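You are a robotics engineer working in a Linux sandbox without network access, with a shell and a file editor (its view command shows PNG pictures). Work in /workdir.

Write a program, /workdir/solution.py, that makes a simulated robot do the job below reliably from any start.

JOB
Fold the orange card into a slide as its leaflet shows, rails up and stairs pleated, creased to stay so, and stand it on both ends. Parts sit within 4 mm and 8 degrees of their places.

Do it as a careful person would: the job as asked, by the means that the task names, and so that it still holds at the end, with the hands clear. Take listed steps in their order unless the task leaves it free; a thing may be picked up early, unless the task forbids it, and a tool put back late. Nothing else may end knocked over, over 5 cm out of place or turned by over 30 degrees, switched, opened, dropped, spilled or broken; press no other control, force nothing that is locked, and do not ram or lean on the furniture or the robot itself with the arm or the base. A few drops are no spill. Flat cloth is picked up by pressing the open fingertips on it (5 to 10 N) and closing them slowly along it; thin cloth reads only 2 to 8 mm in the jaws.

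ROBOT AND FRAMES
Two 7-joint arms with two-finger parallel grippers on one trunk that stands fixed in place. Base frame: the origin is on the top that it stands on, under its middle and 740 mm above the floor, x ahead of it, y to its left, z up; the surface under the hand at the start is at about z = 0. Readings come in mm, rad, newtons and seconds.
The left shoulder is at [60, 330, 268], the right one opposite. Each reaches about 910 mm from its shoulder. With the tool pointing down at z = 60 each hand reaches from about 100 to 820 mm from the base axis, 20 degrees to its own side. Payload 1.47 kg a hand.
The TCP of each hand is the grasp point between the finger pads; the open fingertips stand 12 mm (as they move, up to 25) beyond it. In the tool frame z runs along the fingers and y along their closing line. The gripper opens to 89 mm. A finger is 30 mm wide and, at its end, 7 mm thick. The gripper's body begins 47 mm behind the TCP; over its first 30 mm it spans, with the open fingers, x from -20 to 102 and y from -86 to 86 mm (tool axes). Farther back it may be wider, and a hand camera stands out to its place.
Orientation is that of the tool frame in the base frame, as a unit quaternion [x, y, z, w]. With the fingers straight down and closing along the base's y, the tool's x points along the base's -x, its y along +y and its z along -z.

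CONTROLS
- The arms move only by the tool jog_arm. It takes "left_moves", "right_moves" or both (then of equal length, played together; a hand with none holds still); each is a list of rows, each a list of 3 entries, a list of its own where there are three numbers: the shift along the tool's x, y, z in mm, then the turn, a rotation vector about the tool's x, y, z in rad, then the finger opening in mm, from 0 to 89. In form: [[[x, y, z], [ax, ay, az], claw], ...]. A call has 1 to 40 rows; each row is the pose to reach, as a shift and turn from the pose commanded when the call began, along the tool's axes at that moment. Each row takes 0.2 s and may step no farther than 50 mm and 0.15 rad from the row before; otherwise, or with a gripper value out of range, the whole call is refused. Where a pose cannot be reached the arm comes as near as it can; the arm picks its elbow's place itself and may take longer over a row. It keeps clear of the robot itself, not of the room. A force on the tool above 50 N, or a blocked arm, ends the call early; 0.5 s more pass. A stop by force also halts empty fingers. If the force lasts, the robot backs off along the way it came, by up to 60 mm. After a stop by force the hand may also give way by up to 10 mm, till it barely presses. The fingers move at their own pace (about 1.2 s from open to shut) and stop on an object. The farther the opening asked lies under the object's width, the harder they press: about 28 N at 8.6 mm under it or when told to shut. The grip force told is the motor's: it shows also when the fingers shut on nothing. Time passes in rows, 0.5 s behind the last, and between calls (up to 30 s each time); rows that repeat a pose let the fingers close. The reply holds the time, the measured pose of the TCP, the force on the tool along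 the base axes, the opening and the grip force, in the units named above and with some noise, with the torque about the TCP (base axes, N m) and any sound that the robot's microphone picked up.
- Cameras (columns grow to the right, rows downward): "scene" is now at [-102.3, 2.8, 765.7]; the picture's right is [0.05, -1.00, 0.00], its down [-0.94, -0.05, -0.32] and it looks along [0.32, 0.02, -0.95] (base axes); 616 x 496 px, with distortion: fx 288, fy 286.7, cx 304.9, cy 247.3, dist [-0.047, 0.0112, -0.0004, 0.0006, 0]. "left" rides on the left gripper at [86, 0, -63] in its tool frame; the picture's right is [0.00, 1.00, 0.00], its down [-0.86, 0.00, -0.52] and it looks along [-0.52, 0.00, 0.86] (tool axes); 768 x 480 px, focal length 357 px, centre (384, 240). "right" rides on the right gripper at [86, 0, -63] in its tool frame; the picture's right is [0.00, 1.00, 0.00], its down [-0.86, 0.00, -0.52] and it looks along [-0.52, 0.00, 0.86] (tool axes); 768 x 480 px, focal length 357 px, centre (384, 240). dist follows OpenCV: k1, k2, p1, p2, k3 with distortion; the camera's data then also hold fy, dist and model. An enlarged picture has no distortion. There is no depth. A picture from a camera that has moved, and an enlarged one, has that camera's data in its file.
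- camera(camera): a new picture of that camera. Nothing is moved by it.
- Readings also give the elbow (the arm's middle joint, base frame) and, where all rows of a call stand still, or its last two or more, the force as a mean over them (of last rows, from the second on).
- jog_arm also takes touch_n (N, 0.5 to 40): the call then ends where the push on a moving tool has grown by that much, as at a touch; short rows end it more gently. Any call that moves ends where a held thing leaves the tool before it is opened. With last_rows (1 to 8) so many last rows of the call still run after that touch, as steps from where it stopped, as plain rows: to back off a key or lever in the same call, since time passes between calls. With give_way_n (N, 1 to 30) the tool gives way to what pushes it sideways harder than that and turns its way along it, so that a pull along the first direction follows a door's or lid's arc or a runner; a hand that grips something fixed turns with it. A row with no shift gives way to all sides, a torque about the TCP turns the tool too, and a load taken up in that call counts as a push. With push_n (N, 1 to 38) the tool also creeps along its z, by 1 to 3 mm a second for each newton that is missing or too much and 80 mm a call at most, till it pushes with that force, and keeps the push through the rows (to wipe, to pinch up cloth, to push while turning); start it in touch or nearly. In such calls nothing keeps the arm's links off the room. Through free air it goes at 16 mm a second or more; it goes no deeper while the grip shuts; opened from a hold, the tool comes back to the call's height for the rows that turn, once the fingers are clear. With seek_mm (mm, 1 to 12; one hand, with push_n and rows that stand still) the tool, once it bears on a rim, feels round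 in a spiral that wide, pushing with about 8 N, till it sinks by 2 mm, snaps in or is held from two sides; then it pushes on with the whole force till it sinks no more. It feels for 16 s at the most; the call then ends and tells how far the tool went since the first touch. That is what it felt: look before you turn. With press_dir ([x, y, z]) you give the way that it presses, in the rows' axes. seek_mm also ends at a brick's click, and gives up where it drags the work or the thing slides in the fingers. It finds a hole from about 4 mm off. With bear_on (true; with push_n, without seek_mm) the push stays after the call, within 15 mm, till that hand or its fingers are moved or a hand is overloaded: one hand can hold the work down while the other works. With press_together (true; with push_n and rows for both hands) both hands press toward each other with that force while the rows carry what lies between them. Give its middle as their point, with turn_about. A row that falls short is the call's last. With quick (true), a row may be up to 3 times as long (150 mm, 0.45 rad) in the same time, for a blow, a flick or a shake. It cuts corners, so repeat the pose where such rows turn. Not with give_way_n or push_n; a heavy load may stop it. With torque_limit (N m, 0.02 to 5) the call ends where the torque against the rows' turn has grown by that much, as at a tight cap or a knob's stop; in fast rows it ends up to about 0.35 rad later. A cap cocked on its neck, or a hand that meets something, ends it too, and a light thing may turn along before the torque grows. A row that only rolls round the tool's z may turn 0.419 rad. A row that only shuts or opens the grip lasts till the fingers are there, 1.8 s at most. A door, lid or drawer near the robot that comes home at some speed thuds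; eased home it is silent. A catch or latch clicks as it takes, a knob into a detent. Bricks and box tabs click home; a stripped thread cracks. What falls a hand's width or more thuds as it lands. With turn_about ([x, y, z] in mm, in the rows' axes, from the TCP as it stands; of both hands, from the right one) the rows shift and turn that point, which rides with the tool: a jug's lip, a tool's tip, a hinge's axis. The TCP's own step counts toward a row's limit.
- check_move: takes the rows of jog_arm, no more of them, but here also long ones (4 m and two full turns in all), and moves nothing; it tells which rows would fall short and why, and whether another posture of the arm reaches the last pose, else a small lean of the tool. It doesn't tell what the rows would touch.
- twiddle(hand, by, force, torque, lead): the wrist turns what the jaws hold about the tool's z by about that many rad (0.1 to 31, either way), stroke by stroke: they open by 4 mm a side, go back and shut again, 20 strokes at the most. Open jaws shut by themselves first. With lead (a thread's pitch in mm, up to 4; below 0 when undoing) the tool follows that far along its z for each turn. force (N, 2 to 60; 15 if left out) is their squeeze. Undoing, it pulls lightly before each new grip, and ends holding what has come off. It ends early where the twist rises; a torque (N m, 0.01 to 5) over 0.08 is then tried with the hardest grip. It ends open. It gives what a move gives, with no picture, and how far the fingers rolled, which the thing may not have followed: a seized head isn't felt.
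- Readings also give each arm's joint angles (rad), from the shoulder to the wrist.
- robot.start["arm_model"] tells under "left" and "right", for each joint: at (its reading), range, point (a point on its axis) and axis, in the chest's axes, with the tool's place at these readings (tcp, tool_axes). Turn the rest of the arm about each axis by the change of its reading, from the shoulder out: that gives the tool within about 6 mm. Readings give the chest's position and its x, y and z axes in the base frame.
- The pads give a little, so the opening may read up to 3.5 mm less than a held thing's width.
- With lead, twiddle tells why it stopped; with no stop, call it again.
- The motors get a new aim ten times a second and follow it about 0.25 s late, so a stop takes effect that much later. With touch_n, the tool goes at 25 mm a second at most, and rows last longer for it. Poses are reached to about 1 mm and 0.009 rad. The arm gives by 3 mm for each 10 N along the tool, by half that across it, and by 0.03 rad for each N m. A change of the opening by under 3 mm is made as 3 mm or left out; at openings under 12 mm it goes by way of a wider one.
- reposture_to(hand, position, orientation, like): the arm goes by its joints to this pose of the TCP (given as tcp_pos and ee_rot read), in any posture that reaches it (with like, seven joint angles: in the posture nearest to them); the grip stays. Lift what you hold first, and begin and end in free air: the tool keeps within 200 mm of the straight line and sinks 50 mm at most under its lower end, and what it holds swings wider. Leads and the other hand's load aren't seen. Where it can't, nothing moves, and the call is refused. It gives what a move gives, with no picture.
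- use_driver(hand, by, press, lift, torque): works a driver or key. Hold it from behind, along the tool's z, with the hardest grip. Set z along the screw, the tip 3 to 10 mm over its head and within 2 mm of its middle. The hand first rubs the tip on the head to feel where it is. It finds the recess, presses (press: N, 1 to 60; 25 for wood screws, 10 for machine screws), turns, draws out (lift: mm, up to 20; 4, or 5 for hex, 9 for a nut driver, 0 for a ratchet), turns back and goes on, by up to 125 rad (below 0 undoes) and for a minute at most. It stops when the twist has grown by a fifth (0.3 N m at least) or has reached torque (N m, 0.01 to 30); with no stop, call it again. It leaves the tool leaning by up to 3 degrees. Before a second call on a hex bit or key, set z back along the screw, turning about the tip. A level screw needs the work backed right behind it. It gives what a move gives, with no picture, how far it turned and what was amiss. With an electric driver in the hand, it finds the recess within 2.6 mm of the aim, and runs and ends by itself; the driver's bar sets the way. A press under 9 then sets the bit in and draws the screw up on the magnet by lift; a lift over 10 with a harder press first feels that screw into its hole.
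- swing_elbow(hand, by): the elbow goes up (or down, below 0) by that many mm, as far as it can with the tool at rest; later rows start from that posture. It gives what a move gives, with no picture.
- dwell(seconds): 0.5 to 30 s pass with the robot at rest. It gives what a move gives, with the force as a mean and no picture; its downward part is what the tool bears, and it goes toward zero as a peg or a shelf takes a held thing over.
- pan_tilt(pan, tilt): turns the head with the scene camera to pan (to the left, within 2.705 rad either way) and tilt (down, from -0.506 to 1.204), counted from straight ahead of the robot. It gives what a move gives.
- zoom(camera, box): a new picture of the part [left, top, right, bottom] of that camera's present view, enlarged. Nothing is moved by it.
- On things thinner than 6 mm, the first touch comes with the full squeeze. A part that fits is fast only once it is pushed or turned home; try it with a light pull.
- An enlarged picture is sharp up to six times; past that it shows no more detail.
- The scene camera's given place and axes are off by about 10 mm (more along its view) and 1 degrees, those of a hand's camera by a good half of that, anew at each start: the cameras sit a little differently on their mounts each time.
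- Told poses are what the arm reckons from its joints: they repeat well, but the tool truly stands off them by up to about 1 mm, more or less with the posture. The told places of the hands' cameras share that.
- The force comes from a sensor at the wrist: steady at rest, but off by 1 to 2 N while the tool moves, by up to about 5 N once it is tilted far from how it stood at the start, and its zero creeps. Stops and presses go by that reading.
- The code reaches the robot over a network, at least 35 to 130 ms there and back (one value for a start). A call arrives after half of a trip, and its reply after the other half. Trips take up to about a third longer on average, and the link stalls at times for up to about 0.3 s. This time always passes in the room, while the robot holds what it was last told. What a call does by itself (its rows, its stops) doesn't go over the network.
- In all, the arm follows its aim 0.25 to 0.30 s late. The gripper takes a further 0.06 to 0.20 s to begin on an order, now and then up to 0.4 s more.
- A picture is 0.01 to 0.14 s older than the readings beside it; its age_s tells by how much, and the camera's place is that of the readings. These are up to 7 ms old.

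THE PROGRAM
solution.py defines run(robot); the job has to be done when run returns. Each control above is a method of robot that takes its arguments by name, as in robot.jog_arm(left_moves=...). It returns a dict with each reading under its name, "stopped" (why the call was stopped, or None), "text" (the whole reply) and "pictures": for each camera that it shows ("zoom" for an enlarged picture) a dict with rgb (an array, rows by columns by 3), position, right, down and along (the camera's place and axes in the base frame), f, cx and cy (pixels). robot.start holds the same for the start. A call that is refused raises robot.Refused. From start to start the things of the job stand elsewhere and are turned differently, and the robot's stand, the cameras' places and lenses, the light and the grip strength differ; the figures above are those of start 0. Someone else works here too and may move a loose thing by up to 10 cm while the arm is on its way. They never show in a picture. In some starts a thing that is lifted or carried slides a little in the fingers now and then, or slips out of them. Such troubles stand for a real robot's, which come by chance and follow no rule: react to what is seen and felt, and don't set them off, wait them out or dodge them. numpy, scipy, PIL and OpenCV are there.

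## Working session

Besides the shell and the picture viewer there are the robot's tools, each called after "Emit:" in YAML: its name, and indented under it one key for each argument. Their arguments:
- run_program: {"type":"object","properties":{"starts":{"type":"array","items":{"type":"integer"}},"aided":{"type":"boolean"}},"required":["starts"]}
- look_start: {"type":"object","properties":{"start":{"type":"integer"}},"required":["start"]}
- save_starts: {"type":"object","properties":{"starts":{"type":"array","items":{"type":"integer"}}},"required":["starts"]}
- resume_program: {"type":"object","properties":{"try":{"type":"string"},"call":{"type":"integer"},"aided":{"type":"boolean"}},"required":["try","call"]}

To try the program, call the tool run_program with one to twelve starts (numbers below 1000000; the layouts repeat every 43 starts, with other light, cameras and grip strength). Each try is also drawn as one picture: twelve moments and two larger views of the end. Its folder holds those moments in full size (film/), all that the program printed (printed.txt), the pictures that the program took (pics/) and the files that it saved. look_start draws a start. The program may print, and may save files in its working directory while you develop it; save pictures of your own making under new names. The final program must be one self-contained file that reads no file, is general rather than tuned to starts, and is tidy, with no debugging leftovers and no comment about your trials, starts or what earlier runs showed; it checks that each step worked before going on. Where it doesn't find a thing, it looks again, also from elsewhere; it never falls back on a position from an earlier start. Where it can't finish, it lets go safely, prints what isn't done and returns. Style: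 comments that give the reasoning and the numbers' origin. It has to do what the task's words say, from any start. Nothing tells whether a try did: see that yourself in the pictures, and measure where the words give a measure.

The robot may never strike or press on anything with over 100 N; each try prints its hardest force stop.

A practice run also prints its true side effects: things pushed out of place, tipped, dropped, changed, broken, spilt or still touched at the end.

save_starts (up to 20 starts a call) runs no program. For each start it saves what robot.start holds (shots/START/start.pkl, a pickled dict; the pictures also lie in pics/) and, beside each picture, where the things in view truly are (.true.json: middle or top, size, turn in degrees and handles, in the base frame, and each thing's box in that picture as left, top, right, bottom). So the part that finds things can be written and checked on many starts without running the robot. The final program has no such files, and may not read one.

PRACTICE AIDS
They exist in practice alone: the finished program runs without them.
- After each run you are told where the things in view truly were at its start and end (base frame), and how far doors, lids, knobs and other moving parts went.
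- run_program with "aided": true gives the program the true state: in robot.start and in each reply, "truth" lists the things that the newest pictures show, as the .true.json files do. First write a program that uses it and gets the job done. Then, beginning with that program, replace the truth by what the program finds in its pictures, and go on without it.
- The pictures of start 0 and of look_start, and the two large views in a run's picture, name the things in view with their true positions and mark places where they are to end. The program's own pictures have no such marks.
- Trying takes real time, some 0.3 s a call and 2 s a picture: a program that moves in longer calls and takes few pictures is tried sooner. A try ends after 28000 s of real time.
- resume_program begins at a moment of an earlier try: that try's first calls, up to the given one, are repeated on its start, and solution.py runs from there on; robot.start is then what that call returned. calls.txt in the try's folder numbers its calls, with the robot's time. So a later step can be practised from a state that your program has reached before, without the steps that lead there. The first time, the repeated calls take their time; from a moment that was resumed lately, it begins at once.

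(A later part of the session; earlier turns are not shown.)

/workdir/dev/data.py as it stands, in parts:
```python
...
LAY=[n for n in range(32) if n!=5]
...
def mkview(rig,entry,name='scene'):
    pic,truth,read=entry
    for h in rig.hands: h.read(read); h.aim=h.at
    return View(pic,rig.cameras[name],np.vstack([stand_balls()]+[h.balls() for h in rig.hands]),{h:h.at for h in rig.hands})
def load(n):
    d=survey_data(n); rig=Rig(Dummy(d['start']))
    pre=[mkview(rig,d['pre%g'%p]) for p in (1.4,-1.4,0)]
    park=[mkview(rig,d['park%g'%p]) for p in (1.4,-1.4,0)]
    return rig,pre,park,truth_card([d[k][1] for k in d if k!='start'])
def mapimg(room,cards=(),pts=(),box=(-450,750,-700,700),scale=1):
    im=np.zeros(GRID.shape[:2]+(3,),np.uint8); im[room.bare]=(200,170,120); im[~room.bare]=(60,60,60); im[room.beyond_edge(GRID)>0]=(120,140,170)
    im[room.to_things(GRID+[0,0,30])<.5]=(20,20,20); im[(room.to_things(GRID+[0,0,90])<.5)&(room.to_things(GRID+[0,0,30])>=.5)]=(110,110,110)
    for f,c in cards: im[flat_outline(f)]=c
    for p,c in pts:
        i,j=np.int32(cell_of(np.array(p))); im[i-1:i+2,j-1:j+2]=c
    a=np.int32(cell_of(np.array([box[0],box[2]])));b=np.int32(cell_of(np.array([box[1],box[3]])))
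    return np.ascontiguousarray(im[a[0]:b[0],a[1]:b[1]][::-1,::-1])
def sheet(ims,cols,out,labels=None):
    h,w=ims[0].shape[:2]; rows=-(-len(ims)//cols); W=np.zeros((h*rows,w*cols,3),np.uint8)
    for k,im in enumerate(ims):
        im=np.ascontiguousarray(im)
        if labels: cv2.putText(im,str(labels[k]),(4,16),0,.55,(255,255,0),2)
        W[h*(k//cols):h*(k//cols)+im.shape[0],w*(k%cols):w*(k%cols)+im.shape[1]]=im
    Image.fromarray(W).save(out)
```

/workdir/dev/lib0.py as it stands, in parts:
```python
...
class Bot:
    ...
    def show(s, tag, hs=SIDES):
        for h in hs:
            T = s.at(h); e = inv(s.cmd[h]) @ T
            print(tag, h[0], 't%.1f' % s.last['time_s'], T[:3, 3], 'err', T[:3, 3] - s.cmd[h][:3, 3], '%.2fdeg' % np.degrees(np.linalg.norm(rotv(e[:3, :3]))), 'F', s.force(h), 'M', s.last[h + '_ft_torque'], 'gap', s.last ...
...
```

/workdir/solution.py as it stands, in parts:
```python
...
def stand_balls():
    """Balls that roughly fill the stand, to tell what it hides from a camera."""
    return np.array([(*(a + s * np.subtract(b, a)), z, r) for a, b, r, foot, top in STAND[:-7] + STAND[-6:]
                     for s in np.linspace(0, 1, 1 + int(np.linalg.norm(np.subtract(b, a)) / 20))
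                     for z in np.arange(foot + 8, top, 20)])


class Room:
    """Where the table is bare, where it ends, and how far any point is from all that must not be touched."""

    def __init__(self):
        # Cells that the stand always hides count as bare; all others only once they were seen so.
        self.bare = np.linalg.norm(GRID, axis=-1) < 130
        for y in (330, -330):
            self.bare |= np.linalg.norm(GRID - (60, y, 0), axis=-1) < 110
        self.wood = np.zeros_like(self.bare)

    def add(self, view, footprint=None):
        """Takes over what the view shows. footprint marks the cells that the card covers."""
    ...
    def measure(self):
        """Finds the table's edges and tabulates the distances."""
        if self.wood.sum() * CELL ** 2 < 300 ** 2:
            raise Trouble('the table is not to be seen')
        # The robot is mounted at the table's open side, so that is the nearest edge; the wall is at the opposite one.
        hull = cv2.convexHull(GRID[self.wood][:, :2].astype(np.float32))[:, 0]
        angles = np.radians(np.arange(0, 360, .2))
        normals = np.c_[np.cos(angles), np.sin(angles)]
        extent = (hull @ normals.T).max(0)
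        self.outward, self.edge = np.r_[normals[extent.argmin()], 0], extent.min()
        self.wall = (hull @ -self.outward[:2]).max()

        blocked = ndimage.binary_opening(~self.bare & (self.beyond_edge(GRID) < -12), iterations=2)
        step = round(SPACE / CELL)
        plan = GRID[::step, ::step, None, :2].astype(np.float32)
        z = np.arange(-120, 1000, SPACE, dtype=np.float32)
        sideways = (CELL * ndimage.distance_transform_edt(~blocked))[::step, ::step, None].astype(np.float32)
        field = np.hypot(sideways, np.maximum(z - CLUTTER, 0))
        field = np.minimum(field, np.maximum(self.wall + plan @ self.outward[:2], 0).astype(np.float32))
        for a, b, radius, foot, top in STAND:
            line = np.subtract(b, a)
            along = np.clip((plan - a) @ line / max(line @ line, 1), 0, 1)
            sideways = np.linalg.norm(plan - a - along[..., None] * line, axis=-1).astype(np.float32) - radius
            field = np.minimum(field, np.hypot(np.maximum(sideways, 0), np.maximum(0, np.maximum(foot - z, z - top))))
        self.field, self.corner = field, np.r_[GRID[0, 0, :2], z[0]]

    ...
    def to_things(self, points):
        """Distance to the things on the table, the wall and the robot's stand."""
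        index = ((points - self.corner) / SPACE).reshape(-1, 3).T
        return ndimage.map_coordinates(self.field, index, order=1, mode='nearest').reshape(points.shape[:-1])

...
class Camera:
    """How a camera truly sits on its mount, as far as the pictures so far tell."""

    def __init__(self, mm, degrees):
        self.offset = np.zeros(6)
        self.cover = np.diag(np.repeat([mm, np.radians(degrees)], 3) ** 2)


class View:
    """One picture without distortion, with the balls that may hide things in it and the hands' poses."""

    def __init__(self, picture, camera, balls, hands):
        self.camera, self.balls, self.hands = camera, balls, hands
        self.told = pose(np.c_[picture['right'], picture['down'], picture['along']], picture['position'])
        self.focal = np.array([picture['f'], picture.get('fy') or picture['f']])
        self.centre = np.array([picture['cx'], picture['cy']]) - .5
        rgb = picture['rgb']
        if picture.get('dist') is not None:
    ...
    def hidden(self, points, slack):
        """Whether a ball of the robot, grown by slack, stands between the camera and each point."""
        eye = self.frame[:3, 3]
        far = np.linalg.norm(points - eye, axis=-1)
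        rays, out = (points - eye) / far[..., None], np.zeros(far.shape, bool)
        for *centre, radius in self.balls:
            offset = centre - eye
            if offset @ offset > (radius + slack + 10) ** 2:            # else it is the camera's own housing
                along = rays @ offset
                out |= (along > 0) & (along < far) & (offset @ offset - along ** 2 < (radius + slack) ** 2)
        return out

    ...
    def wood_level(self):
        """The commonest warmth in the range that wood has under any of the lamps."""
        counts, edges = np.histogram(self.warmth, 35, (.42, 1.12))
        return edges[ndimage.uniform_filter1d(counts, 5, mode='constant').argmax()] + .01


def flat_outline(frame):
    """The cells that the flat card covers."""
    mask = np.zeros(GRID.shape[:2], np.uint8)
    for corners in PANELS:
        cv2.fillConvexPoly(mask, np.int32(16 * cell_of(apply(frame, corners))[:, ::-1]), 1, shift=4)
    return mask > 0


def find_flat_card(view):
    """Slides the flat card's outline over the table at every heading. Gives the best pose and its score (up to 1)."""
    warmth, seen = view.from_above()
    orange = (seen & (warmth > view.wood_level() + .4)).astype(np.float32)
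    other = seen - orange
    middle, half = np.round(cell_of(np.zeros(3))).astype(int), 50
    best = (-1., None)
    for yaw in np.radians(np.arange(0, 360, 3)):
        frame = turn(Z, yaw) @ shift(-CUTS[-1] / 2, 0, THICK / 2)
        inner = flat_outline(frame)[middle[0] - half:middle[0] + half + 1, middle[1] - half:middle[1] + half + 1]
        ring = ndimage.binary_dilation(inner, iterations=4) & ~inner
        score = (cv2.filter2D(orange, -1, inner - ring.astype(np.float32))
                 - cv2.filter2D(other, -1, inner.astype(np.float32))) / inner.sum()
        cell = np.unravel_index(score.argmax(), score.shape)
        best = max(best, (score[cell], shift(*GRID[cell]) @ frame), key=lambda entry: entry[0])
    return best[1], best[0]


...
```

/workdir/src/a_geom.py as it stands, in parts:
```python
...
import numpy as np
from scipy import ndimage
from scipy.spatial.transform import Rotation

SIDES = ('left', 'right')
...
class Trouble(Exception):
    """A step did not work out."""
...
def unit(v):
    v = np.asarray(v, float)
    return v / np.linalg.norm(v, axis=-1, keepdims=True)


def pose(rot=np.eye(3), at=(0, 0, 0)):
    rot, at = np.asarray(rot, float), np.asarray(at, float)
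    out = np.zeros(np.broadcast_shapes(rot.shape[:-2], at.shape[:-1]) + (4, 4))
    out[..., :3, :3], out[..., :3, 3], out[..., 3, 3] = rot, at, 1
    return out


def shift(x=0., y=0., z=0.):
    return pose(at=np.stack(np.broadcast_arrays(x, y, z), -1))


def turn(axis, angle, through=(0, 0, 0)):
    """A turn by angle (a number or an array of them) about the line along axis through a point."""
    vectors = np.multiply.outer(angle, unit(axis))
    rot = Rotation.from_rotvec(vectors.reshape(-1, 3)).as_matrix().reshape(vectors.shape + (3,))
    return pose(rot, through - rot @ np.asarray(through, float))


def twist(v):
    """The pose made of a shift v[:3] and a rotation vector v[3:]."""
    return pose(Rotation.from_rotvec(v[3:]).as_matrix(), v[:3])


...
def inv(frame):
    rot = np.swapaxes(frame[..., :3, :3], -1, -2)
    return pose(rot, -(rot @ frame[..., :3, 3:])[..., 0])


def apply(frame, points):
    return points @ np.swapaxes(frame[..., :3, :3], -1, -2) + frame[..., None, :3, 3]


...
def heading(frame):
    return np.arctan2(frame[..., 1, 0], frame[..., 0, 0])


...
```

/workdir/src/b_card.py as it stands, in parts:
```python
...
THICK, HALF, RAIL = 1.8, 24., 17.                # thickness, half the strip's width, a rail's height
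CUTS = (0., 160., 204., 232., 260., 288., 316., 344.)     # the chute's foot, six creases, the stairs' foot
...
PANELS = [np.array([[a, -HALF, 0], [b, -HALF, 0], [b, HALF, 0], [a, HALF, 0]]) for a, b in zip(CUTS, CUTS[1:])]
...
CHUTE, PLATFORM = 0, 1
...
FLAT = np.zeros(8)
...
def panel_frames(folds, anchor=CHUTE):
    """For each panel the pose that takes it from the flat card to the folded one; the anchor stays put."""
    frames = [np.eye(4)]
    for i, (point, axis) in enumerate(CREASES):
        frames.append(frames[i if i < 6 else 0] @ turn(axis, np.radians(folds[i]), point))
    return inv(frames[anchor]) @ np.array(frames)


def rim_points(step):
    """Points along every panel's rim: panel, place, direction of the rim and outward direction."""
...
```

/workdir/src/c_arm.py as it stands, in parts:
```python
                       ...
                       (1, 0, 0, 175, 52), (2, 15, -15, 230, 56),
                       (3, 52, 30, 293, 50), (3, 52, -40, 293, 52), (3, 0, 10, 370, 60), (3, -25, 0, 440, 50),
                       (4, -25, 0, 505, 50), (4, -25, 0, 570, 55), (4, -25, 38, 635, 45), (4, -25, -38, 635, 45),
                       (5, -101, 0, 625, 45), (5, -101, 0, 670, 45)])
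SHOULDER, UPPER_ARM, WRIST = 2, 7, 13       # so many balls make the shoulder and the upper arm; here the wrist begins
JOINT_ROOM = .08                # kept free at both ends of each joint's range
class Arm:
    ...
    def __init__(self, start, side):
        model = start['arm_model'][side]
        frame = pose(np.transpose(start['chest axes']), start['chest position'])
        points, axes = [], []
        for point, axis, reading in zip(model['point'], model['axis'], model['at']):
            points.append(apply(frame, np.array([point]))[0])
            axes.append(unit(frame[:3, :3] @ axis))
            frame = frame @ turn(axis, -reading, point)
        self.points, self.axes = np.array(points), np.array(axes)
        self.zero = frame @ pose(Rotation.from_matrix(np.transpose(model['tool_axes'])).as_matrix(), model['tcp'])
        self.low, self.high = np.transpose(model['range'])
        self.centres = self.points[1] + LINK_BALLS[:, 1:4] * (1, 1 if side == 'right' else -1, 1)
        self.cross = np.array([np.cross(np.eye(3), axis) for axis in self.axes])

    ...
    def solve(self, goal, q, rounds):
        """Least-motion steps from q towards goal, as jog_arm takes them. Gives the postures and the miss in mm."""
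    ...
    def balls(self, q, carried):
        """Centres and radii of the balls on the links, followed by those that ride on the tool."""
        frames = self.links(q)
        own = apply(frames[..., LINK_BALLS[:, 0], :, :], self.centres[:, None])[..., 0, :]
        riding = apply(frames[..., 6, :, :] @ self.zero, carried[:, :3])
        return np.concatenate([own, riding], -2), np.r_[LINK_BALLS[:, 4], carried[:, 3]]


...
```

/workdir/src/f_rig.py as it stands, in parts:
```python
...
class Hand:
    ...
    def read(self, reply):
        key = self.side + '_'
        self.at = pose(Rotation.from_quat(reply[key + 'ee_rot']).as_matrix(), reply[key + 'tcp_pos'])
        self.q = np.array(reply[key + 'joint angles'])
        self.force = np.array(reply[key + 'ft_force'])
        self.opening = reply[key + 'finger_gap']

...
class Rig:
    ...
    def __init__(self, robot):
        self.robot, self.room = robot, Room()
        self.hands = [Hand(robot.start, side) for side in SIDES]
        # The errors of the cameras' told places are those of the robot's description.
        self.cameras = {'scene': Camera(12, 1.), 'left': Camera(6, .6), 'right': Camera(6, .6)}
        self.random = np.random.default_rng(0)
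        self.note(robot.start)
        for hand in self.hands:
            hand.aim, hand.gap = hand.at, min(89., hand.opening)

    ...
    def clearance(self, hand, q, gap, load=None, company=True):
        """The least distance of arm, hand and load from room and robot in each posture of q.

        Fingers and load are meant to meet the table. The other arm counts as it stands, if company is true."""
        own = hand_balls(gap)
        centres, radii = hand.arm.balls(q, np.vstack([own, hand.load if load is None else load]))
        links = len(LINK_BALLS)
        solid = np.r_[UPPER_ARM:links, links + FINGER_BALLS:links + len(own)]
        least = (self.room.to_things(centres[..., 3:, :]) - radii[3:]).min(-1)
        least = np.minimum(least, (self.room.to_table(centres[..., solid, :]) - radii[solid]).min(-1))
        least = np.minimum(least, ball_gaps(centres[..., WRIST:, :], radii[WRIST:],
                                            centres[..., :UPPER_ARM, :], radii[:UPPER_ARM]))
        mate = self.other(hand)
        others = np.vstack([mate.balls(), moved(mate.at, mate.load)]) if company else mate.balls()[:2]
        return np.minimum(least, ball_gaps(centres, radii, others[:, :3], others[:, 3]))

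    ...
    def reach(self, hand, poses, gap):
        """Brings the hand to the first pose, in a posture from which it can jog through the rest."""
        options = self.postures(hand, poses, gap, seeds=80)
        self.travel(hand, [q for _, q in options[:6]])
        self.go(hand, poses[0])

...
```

View /tmp/m.png

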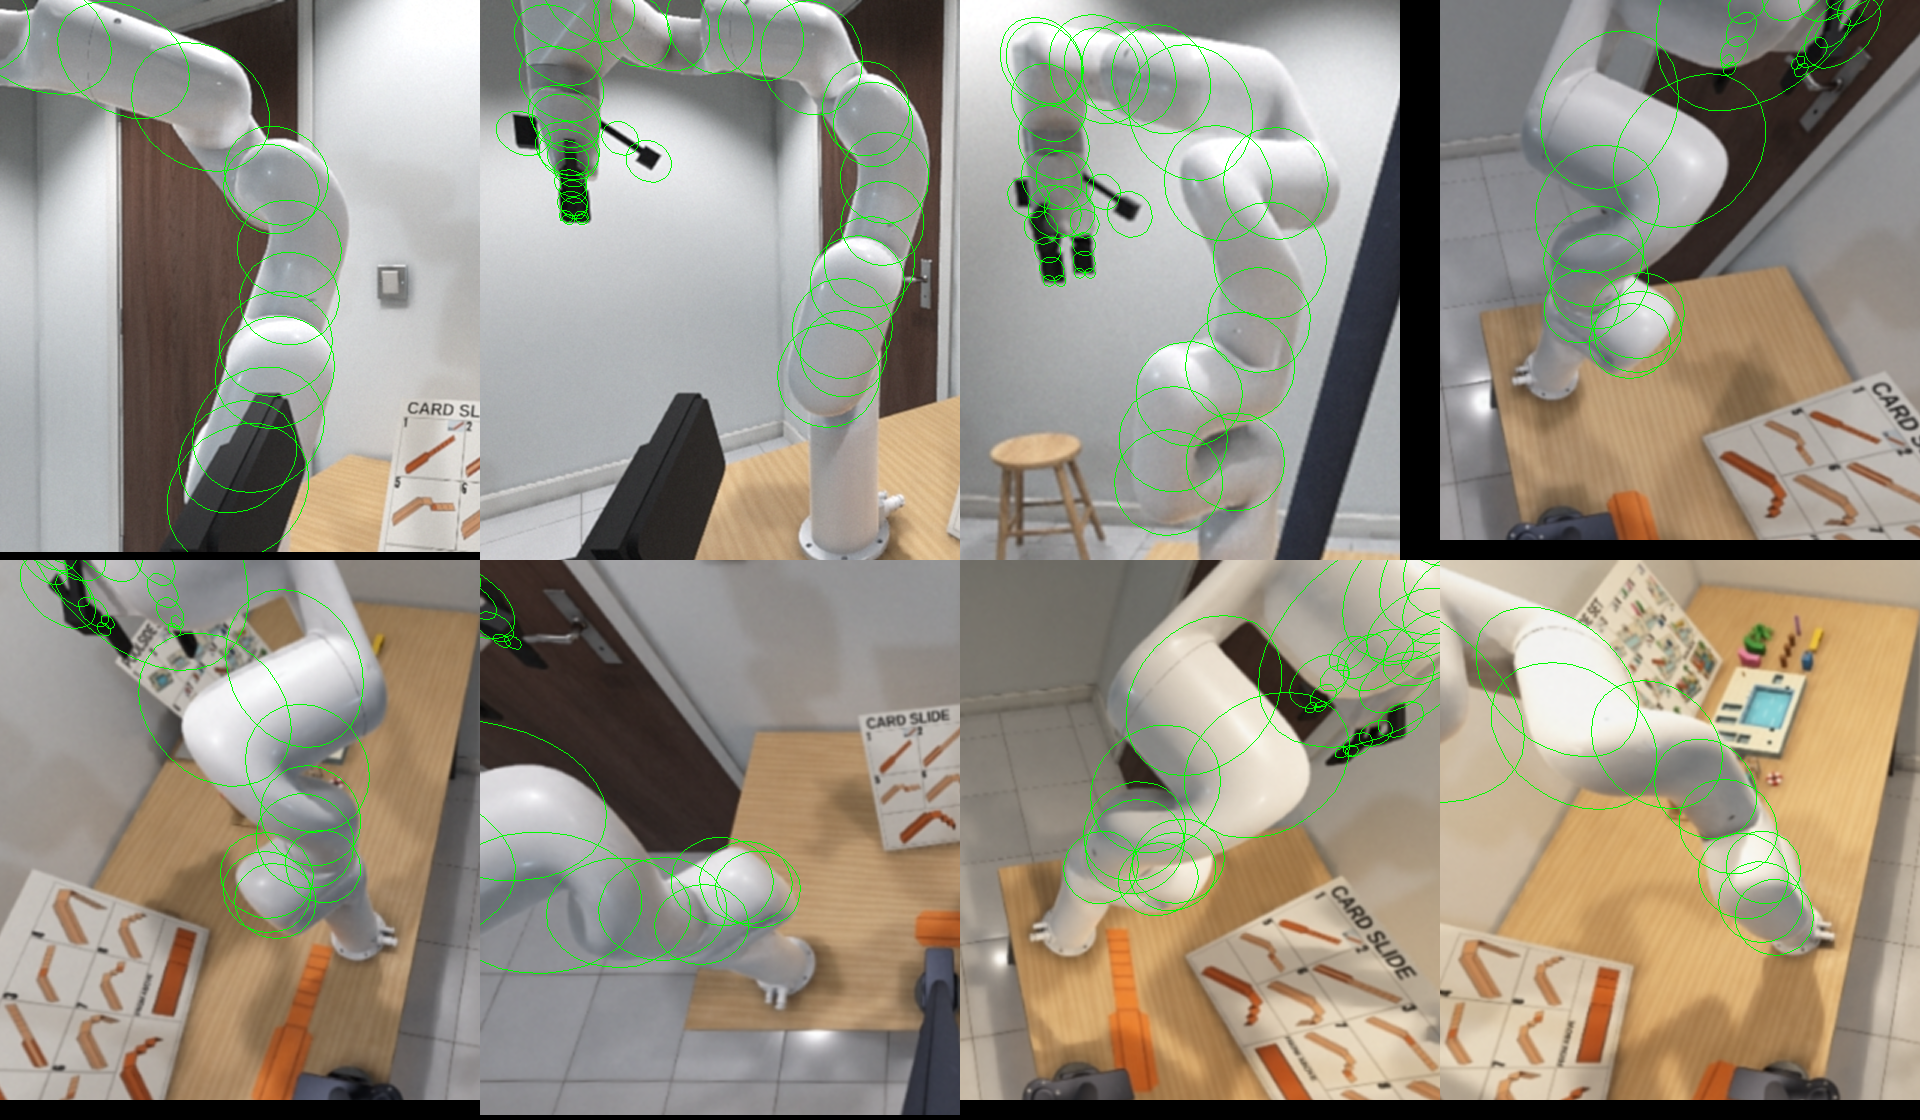

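```bash
cd /workdir && python3 - <<'EOF'
p='src/c_arm.py'; s=open(p).read()
s=s.replace("""(3, 52, 30, 293, 50), (3, 52, -40, 293, 52), (3, 0, 10, 370, 60), (3, -25, 0, 440, 50),""",
"""(3, 52, 25, 293, 50), (3, 52, -55, 293, 52), (3, -5, -50, 365, 48), (3, -25, 0, 390, 52),
                       (3, -25, 0, 445, 50),""")
s=s.replace("WRIST = 2, 7, 13 ","WRIST = 2, 7, 14 ")
open(p,'w').write(s)
p='src/f_rig.py'; s=open(p).read()
s=s.replace("mate.balls()[:2]","mate.balls()[:SHOULDER]")
open(p,'w').write(s)
EOF
cat > src/d_room.py <<'EOF'
# ------------------------------------------------------------------------------------------------- room

CELL = 4.
GRID = np.stack(np.meshgrid(np.arange(-800, 800, CELL), np.arange(-900, 900, CELL), [0.], indexing='ij'), -1)[:, :, 0]
CLUTTER = 280.          # the tallest thing on the table is the leaflet, 265 mm
HOVER = 350.            # a hand that points down clears it with its TCP this high
DEPTH = 800.            # the table from its open edge to the wall
SPACE = 8.              # spacing of the table of distances
# The robot's own stand as upright solids, from side views: two points of the middle line, radius, foot and top.
STAND = [((0, 0), (0, 0), 48, 0, 50), ((0, 0), (0, 0), 30, 0, 90), ((-80, 0), (50, 0), 30, 80, 112)]    # drum and plate
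STAND += [((-.27 * (z - 100), 0),) * 2 + (24, z, z + 40) for z in range(100, 660, 40)]                   # leaning mast
for _y in (330, -330):                                                              # each arm's flange, column and plugs
    STAND += [((60, _y), (60, _y), 64, 0, 12), ((60, _y), (60, _y), 50, 0, 230), ((60, _y), (-10, _y), 26, 15, 75)]
HEAD = ((-170, 0), (-130, 0), 60, 690, 850)
# Balls that roughly fill the stand, to tell what it hides from a camera.
STAND_BALLS = np.array([(*(a + s * np.subtract(b, a)), z, r) for a, b, r, foot, top in STAND
                        for s in np.linspace(0, 1, 1 + int(np.linalg.norm(np.subtract(b, a)) / 25))
                        for z in np.arange(foot + 8, top, 25)])


def cell_of(points):
    return (points[..., :2] - GRID[0, 0, :2]) / CELL


class Room:
    """Where the table is bare, where it ends, and how far any point is from all that must not be touched.

    A cell is bare if any view shows wood there. All else on the table counts as a thing as tall as the leaflet."""

    def __init__(self, views, covered=False):
        """covered marks the cells under the card."""
        # The cells round the stand's feet are hidden by the robot itself.
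        feet = np.linalg.norm(GRID, axis=-1) < 130
        for y in (330, -330):
            feet |= np.linalg.norm(GRID - (60, y, 0), axis=-1) < 110
        wood = np.any([ndimage.binary_opening(view.from_above()[0], iterations=2) for view in views], 0)
        # The leaflet's drawings, the door and far furniture are as warm, but do not hang together with the table.
        labels, _ = ndimage.label(wood | feet)
        wood &= labels == np.bincount(labels[wood], minlength=1).argmax()
        if wood.sum() * CELL ** 2 < 300 ** 2:
            raise Trouble('the table is not to be seen')

        # The robot is mounted at the table's open side, so that is the nearest edge; the wall is at the opposite one.
        hull = cv2.convexHull(GRID[wood][:, :2].astype(np.float32))[:, 0]
        angles = np.radians(np.arange(0, 360, .2))
        normals = np.c_[np.cos(angles), np.sin(angles)]
        extent = (hull @ normals.T).max(0)
        self.outward, self.edge = np.r_[normals[extent.argmin()], 0], extent.min()

        self.bare = wood | feet | ndimage.binary_dilation(covered & np.ones_like(wood), iterations=3)
        blocked = ndimage.binary_opening(~self.bare & (self.beyond_edge(GRID) < -16), iterations=2)
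        step = round(SPACE / CELL)
        plan = GRID[::step, ::step, None, :2].astype(np.float32)
        z = np.arange(-120, 1000, SPACE, dtype=np.float32)
        sideways = (CELL * ndimage.distance_transform_edt(~blocked))[::step, ::step, None].astype(np.float32)
        field = np.hypot(sideways, np.maximum(z - CLUTTER, 0))
        field = np.minimum(field, np.maximum(DEPTH - self.edge + plan @ self.outward[:2], 0).astype(np.float32))
        for a, b, radius, foot, top in STAND + [HEAD]:
            line = np.subtract(b, a)
            along = np.clip((plan - a) @ line / max(line @ line, 1), 0, 1)
            sideways = np.linalg.norm(plan - a - along[..., None] * line, axis=-1).astype(np.float32) - radius
            field = np.minimum(field, np.hypot(np.maximum(sideways, 0), np.maximum(0, np.maximum(foot - z, z - top))))
        self.field, self.corner = field, np.r_[GRID[0, 0, :2], z[0]]

    def beyond_edge(self, points):
        return points @ self.outward - self.edge

    def to_things(self, points):
        """Distance to the things on the table, the wall and the robot's stand."""
        index = ((points - self.corner) / SPACE).reshape(-1, 3).T
        return ndimage.map_coordinates(self.field, index, order=1, mode='nearest').reshape(points.shape[:-1])

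    def to_table(self, points):
        return np.hypot(np.maximum(self.beyond_edge(points), 0), np.maximum(points[..., 2], 0))


EOF
cat > src/e_view.py <<'EOF'
# ----------------------------------------------------------------------------------------------- seeing

class Camera:
    """How a camera truly sits on its mount, as far as the pictures so far tell."""

    def __init__(self, mm, degrees):
        self.offset = np.zeros(6)
        self.cover = np.diag(np.repeat([mm, np.radians(degrees)], 3) ** 2)


class View:
    """One picture without distortion, with the balls that may hide things in it and the hands' poses."""

    def __init__(self, picture, camera, balls, hands):
        self.camera, self.balls, self.hands = camera, balls, hands
        self.told = pose(np.c_[picture['right'], picture['down'], picture['along']], picture['position'])
        self.focal = np.array([picture['f'], picture.get('fy') or picture['f']])
        self.centre = np.array([picture['cx'], picture['cy']]) - .5
        rgb = picture['rgb']
        if picture.get('dist') is not None:
            matrix = np.vstack([np.c_[np.diag(self.focal), self.centre], Z])
            rgb = cv2.undistort(rgb, matrix, np.array(picture['dist'], float))
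        self.rgb = cv2.GaussianBlur(rgb.astype(np.float32), (0, 0), .7)
        # Red over blue does not change in shadow: about 0.2 for grey, 0.7 for the wood and 1.5 for the card.
        self.warmth = np.log((self.rgb[..., 0] + 6) / (self.rgb[..., 2] + 6))
        if camera.wood is None:             # the first view of each camera is mostly of the table
            counts, edges = np.histogram(self.warmth, 35, (.42, 1.12))
            camera.wood = edges[ndimage.uniform_filter1d(counts, 5, mode='constant').argmax()] + .01
        self.orange = np.clip((self.warmth - camera.wood - .25) / .3, 0, 1)

    @property
    def frame(self):
        return self.told @ twist(self.camera.offset)

    def pixels(self, local):
        """Where points given in the camera's own frame show."""
        return self.centre + self.focal * local[..., :2] / np.maximum(local[..., 2:], 1e-3)

    def project(self, points):
        return self.pixels(apply(inv(self.frame), points))

    def inside(self, pixels, border=2):
        return ((pixels > border) & (pixels < np.array(self.warmth.shape[::-1]) - 1 - border)).all(-1)

    def hidden(self, points, slack):
        """Whether a ball of the robot, grown by slack, stands between the camera and each point."""
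        eye = self.frame[:3, 3]
        offsets, radii = self.balls[:, :3] - eye, self.balls[:, 3] + slack
        far = np.linalg.norm(points - eye, axis=-1, keepdims=True)
        along, squares = (points - eye) / far @ offsets.T, (offsets ** 2).sum(-1)
        housing = squares < (radii + 10) ** 2
        return (~housing & (along > 0) & (along < far + radii / 2) & (squares - along ** 2 < radii ** 2)).any(-1)

    @staticmethod
    def sample(image, pixels):
        pixels = np.clip(pixels, -10, 10000).astype(np.float32)
        return cv2.remap(image, pixels[..., 0], pixels[..., 1], cv2.INTER_LINEAR, borderMode=cv2.BORDER_REPLICATE)

    def from_above(self):
        """Which cells of the table's plane look like wood, and which orange."""
        pixels = self.project(GRID)
        excess = np.where(self.inside(pixels, 4), self.sample(self.warmth, pixels) - self.camera.wood, -1)
        # Wood lies within 0.2 of its level; floor, leaflet and robot lie about 0.5 under it, orange things 0.8 over.
        return (excess > -.2) & (excess < .4), excess >= .4


def flat_outline(frame):
    """The cells that the flat card covers."""
    mask = np.zeros(GRID.shape[:2], np.uint8)
    for corners in PANELS:
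        cv2.fillConvexPoly(mask, np.int32(16 * cell_of(apply(frame, corners))[:, ::-1]), 1, shift=4)
    return mask > 0


def find_flat_card(view):
    """Slides the flat card's outline over the table at every heading. Gives the best pose and its score (up to 1).

    Orange inside and wood around count for it, and the reverse against it; what is hidden does not count."""
    wood, orange = view.from_above()
    signed = orange.astype(np.float32) - wood
    middle, half = np.round(cell_of(np.zeros(3))).astype(int), 50
    best = (-1., None)
    for yaw in np.radians(np.arange(0, 360, 3)):
        frame = turn(Z, yaw) @ shift(-CUTS[-1] / 2, 0, THICK / 2)
        inner = flat_outline(frame)[middle[0] - half:middle[0] + half + 1, middle[1] - half:middle[1] + half + 1]
        ring = ndimage.binary_dilation(inner, iterations=4) & ~inner
        score = cv2.filter2D(signed, -1, np.float32(inner / inner.sum() - ring / ring.sum()) / 2)
        cell = np.unravel_index(score.argmax(), score.shape)
        best = max(best, (score[cell], shift(*GRID[cell]) @ frame), key=lambda entry: entry[0])
    return best[1], best[0]


RIM = rim_points(5.)
PRISMS = np.array([np.vstack([corners + Z * THICK / 2, corners - Z * THICK / 2]) for corners in PANELS])


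def outline_points(view, panels):
    """The points of the card's rims that make its outline in the view; panels are poses in the camera's frame.

    Gives their panels, their places on the flat card, and the outline's outward direction in the picture."""
    panel, place, along, _ = RIM

    def local(points):
        return apply(panels[panel], points[:, None])[:, 0]

    tangent = view.pixels(local(place + along)) - view.pixels(local(place))
    normal = unit(tangent[:, ::-1] * (1, -1) + 1e-9)
    # Either side of a rim may be outline, and then it is the edge of that face which lies farther out.
    outer = np.sign(((view.pixels(local(place + Z)) - view.pixels(local(place))) * normal).sum(-1))[:, None] * Z * THICK / 2
    ahead = local(place)[:, 2] > 25
    panel, place, normal = np.tile(panel, 2), np.vstack([place + outer, place - outer]), np.vstack([normal, -normal])
    pixels = view.pixels(local(place))
    drawn = np.zeros(view.warmth.shape, np.uint8)
    for corners in apply(panels, PRISMS):
        hull = cv2.convexHull(np.int32(8 * np.clip(view.pixels(corners), -20000, 20000)))
        cv2.fillConvexPoly(drawn, hull, 1, shift=3)
    keep = np.tile(ahead, 2) & view.inside(pixels, 4)
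    keep &= ~view.sample(drawn, pixels[:, None] + normal[:, None] * np.array([[2.], [5.]])).any(1)
    keep &= ~view.hidden(apply(view.frame, local(place)), 2.)
    return panel[keep], place[keep], normal[keep]


def find_edges(view, pixels, normal, reach):
    """How far along each normal, within its reach (in pixels), orange ends, and how clearly it does."""
    steps = reach[:, None] * np.linspace(-1.5, 1.5, 49)
    orange = view.sample(view.orange, pixels[:, None] + steps[..., None] * normal[:, None])
    drop = ndimage.correlate1d(orange, np.repeat([1, 0, -1], [7, 1, 7]) / 7, axis=1, mode='nearest')
    best = (drop * np.exp(-np.linspace(-1.5, 1.5, 49) ** 2 / 2))[:, 8:-8].argmax(1) + 8
    rows = np.arange(len(best))
    found = steps[rows, best]
    # Warmth is no linear measure in a blurred edge. The share of the card's colour in 6 pixels across it is.
    for _ in range(2):
        across = found[:, None] + np.linspace(-3, 3, 13)
        rgb = view.sample(view.rgb, pixels[:, None] + across[..., None] * normal[:, None])
        contrast = rgb[:, 0] - rgb[:, -1]
        share = ((rgb - rgb[:, -1:]) * contrast[:, None]).sum(-1) / ((contrast ** 2).sum(-1, keepdims=True) + 1)
        found = found + np.clip(6 * (share[:, 1:] + share[:, :-1]).mean(1) / 2 - 3, -1.5, 1.5)
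    return found, np.clip(2 * drop[rows, best] - .4, 0, 1)


class Card:
    """The card as it is believed to be. frame is the pose of the anchor panel, in the holder's tool frame if any."""

    def __init__(self, frame, folds=FLAT, anchor=CHUTE, holder=None):
        self.frame, self.folds, self.anchor, self.holder = frame, np.array(folds, float), anchor, holder
        self.match, self.doubt = 0., np.full(14, np.inf)

    def fitted(self, views, sway, bend=0., reach=12.):
        """Fits the card's outline to the views, along with the errors of their cameras' mounts.

        sway (a shift and a turn in the card's axes) and bend (the folds) tell how far off it may be, and reach
        how far in mm its edges are looked for. The result's match is the share of the outline that was found and its
        doubt what is left of sway and bend. learn() keeps what was found out about the cameras."""
        cameras = list(dict.fromkeys(view.camera for view in views))
        slots = {camera: slice(14 + 6 * i, 20 + 6 * i) for i, camera in enumerate(cameras)}
        root = block_diag(np.diag(np.r_[sway, bend * np.ones(8)]), *[np.linalg.cholesky(c.cover) for c in cameras])
        pivot = shift(*PANELS[self.anchor].mean(0))

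        def card_at(x):
            change = root @ x
            return Card(self.frame @ pivot @ twist(change[:6]) @ inv(pivot), self.folds + change[6:14], self.anchor, self.holder)

        def panels_at(x):
            card, change = card_at(x), root @ x
            panels = card.frame @ panel_frames(card.folds, card.anchor)
            return [inv(view.frame @ twist(change[slots[view.camera]])) @ view.hands.get(self.holder, np.eye(4)) @ panels
                    for view in views]

        x, unknown = np.zeros(len(root)), np.flatnonzero(np.diag(root))
        for mm in list(np.geomspace(reach, 1.5, 8)) + [1.5]:
            base, nudged = panels_at(x), [panels_at(x + 1e-3 * np.eye(len(x))[i]) for i in unknown]
            parts = []
            for k, view in enumerate(views):
                panel, place, normal = outline_points(view, base[k])
                if not len(panel):
                    continue
                local = apply(np.array([base[k]] + [panels[k] for panels in nudged])[:, panel], place[:, None])[:, :, 0]
                pixels = view.pixels(local)
                span = np.maximum(3, mm * view.focal[0] / local[0, :, 2])
                found, clear = find_edges(view, pixels[0], normal, span)
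                # Neighbours err alike, so a point counts as if it were 1 pixel and 0.6 mm off.
                noise = np.hypot(1, .6 * view.focal[0] / local[0, :, 2])
                parts.append((((pixels[1:] - pixels[0]) * normal).sum(-1).T * 1e3, found, clear, span, noise))
            if not parts:
                return card_at(x)
            rates, found, clear, span, noise = (np.concatenate(column) for column in zip(*parts))
            step = np.zeros(len(unknown))
            for _ in range(4):
                weight = clear / noise ** 2 / (1 + ((found - rates @ step) / (span / 3)) ** 2)
                stiff = rates.T @ (weight[:, None] * rates) + np.eye(len(unknown))
                step = np.linalg.solve(stiff, rates.T @ (weight * found) - x[unknown])
            x[unknown] += step

        card, cover = card_at(x), root[:, unknown] @ np.linalg.inv(stiff) @ root[:, unknown].T
        card.match = np.mean((clear > .3) & (abs(found - rates @ step) < 1.5 * noise))
        card.doubt = np.sqrt(np.diag(cover)[:14])
        card.mounts = [(camera, camera.offset + (root @ x)[slot], cover[slot, slot]) for camera, slot in slots.items()]
        return card

    def learn(self):
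        # The arms' told poses are off by up to 1 mm, by posture, so the mounts are never taken as better known.
        for camera, offset, cover in self.mounts:
            camera.offset, camera.cover = offset, cover + Camera(.5, .1).cover
        return self


EOF
python3 - <<'EOF'
import re
p='/workdir/src/e_view.py'; s=open(p).read()
s=s.replace("        self.offset = np.zeros(6)\n","        self.offset, self.wood = np.zeros(6), None\n")
open(p,'w').write(s)
p='/workdir/src/a_geom.py'; s=open(p).read()
s=s.replace("from scipy import ndimage\n","from scipy import ndimage\nfrom scipy.linalg import block_diag\n")
open(p,'w').write(s)
p='/workdir/src/f_rig.py'; s=open(p).read()
s=s.replace("robot, Room()","robot, None").replace("stand_balls()","STAND_BALLS")
open(p,'w').write(s)
p='/workdir/dev/data.py'; s=open(p).read()
s=s.replace("stand_balls()","STAND_BALLS")
s+='''
def overlay(view,card,box=None,k=1):
    im=cv2.resize(view.rgb.astype(np.uint8),None,fx=k,fy=k,interpolation=cv2.INTER_CUBIC)
    P=inv(view.frame)@view.hands.get(card.holder,np.eye(4))@card.frame@panel_frames(card.folds,card.anchor)
    panel,place,normal=outline_points(view,P)
    if len(panel):
        for p in view.pixels(apply(P[panel],place[:,None])[:,0]): cv2.circle(im,tuple(np.int32(np.round(k*(p+.5)-.5)).tolist()),1,(0,255,0),-1)
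    return im if box is None else im[int(box[1]*k):int(box[3]*k),int(box[0]*k):int(box[2]*k)]
'''
open(p,'w').write(s)
EOF
cat > /tmp/t3.py <<'EOF'
exec(open('/workdir/dev/data.py').read())
ims=[]
for n in LAY:
    rig,pre,park,C=load(n); t=time.time()
    F,s=find_flat_card(park[-1]); D0=inv(C@shift(172))@F@shift(172)
    c=Card(F).fitted(park,[12,12,.3,.002,.002,.05],reach=20).learn(); F=c.frame; t=time.time()-t
    room=Room(pre+park,flat_outline(F)); D=inv(C@shift(172))@F@shift(172)
    print(n,'%.2f'%s,D0[:2,3].round(0),'%.0f'%np.degrees(heading(D0)),'| fit %.2f'%c.match,D[:2,3].round(0),'%.1f'%np.degrees(heading(D)),c.doubt[:2],'edge %.0f %.1f'%(room.edge,np.degrees(np.arctan2(*room.outward[1::-1]))),'wood %.2f t %.1f'%(rig.cameras['scene'].wood,t))
    ims.append(mapimg(room,[(F,(255,120,0))],box=(-400,700,-620,620)))
sheet(ims,6,'/tmp/m.png',LAY)
EOF
time python3 /tmp/t3.py
```

```text
0 0.89 [ -0. -11.] -0 | fit 0.99 [0. 1.] 0.1 [4.4  2.15] edge 73 179.8 wood 0.73 t 0.7
1 0.75 [ 13. -16.] 1 | fit 0.98 [3. 2.] -0.2 [3.49 2.99] edge 73 179.2 wood 0.47 t 0.8
2 0.86 [  4. -16.] -2 | fit 0.97 [ 4. -4.] -0.8 [4.26 1.78] edge 74 179.0 wood 0.51 t 0.7
3 0.81 [ 2. -9.] 2 | fit 0.99 [-0.  0.] 0.2 [4.61 0.83] edge 73 179.8 wood 0.49 t 0.7
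4 0.69 [  3. -10.] -2 | fit 0.98 [ 3. -9.] -0.9 [4.11 5.95] edge 269 134.2 wood 0.47 t 0.7
6 0.73 [8. 5.] 1 | fit 0.95 [ 2. -0.] -0.6 [3.49 3.53] edge 71 179.6 wood 0.47 t 0.7
7 0.79 [7. 6.] -0 | fit 0.99 [4. 1.] -0.3 [3.73 2.37] edge 75 179.0 wood 0.55 t 0.7
8 0.82 [-9. 11.] -1 | fit 0.99 [2. 0.] -0.3 [3.86 1.78] edge 121 179.4 wood 0.53 t 0.7
9 0.90 [-1. -1.] -1 | fit 0.95 [-1. -1.] -0.9 [4.33 0.71] edge 268 -0.6 wood 0.47 t 0.7
10 0.82 [ 2. 11.] 1 | fit 0.97 [-2.  1.] 0.3 [4.07 2.01] edge 71 -179.8 wood 0.73 t 0.7
11 0.83 [-5.  1.] 1 | fit 0.99 [-6.  4.] 1.1 [4.19 1.74] edge 73 -179.0 wood 0.53 t 0.7
12 0.86 [ 7. 13.] -2 | fit 0.98 [ 5. -2.] -1.0 [4.21 1.76] edge 74 179.0 wood 0.69 t 0.7
13 0.81 [ 3. -3.] 1 | fit 0.99 [-0.  0.] 0.5 [3.81 1.87] edge 120 180.0 wood 0.53 t 0.7
14 0.86 [ 9. -3.] -2 | fit 1.00 [-1. -1.] -0.5 [4.64 1.38] edge 72 179.4 wood 0.51 t 0.7
15 0.73 [-11.   4.] 1 | fit 0.99 [1. 1.] 0.3 [2.46 4.3 ] edge 72 180.0 wood 0.47 t 0.7
16 0.81 [-22.  22.] -0 | fit 0.92 [-0.  1.] 0.7 [3.53 2.74] edge 120 180.0 wood 0.61 t 0.7
17 0.88 [-15.  -2.] 0 | fit 0.98 [-5.  3.] 1.0 [4.51 1.14] edge 72 -179.0 wood 0.59 t 0.6
18 0.77 [12. -3.] 1 | fit 0.99 [4. 6.] 1.3 [3.38 3.03] edge 74 -179.0 wood 0.65 t 0.6
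19 0.85 [-2. -4.] -1 | fit 0.99 [-0. -0.] -0.5 [3.89 1.08] edge 217 -0.2 wood 0.55 t 0.7
20 0.90 [-13. -18.] -1 | fit 0.99 [-2.  0.] 0.6 [4.7  0.68] edge 72 180.0 wood 0.55 t 0.7
21 0.91 [3. 1.] -0 | fit 1.00 [0. 0.] 0.1 [4.84 0.63] edge 73 179.8 wood 0.49 t 0.7
22 0.87 [-12.  13.] -1 | fit 0.96 [-2.  2.] 0.5 [4.6  0.81] edge 72 -179.8 wood 0.47 t 0.7
23 0.85 [-6. 10.] 1 | fit 1.00 [1. 1.] 0.3 [3.6  2.76] edge 69 179.8 wood 0.69 t 0.7
24 0.81 [ -5. -10.] -0 | fit 0.99 [ 1. -1.] -0.1 [4.35 0.72] edge 71 179.6 wood 0.47 t 0.7
25 0.79 [ 20. -12.] -1 | fit 0.96 [ 3. -1.] 0.2 [3.96 1.49] edge 268 0.0 wood 0.47 t 0.6
26 0.84 [-17.  -0.] -1 | fit 0.97 [-2. -0.] 0.6 [3.94 2.42] edge 319 0.4 wood 0.49 t 0.7
27 0.83 [-4. -7.] -2 | fit 1.00 [ 4. -2.] -0.6 [4.16 2.11] edge 73 179.2 wood 0.49 t 0.7
28 0.80 [-0. -3.] -0 | fit 0.98 [-1. -1.] -0.5 [4.29 1.69] edge 73 179.2 wood 0.67 t 0.6
29 0.81 [15. -3.] -0 | fit 0.99 [3. 1.] -0.8 [3.99 1.41] edge 74 179.2 wood 0.59 t 0.7
30 0.53 [30.  6.] -1 | fit 0.92 [1. 4.] 0.5 [2.82 6.62] edge 271 135.4 wood 0.57 t 0.7
31 0.84 [-7. 11.] 0 | fit 0.99 [0. 0.] 0.2 [3.85 2.14] edge 73 179.4 wood 0.65 t 0.7
real	0m47.801s
user	0m47.718s
sys	0m0.691s
```

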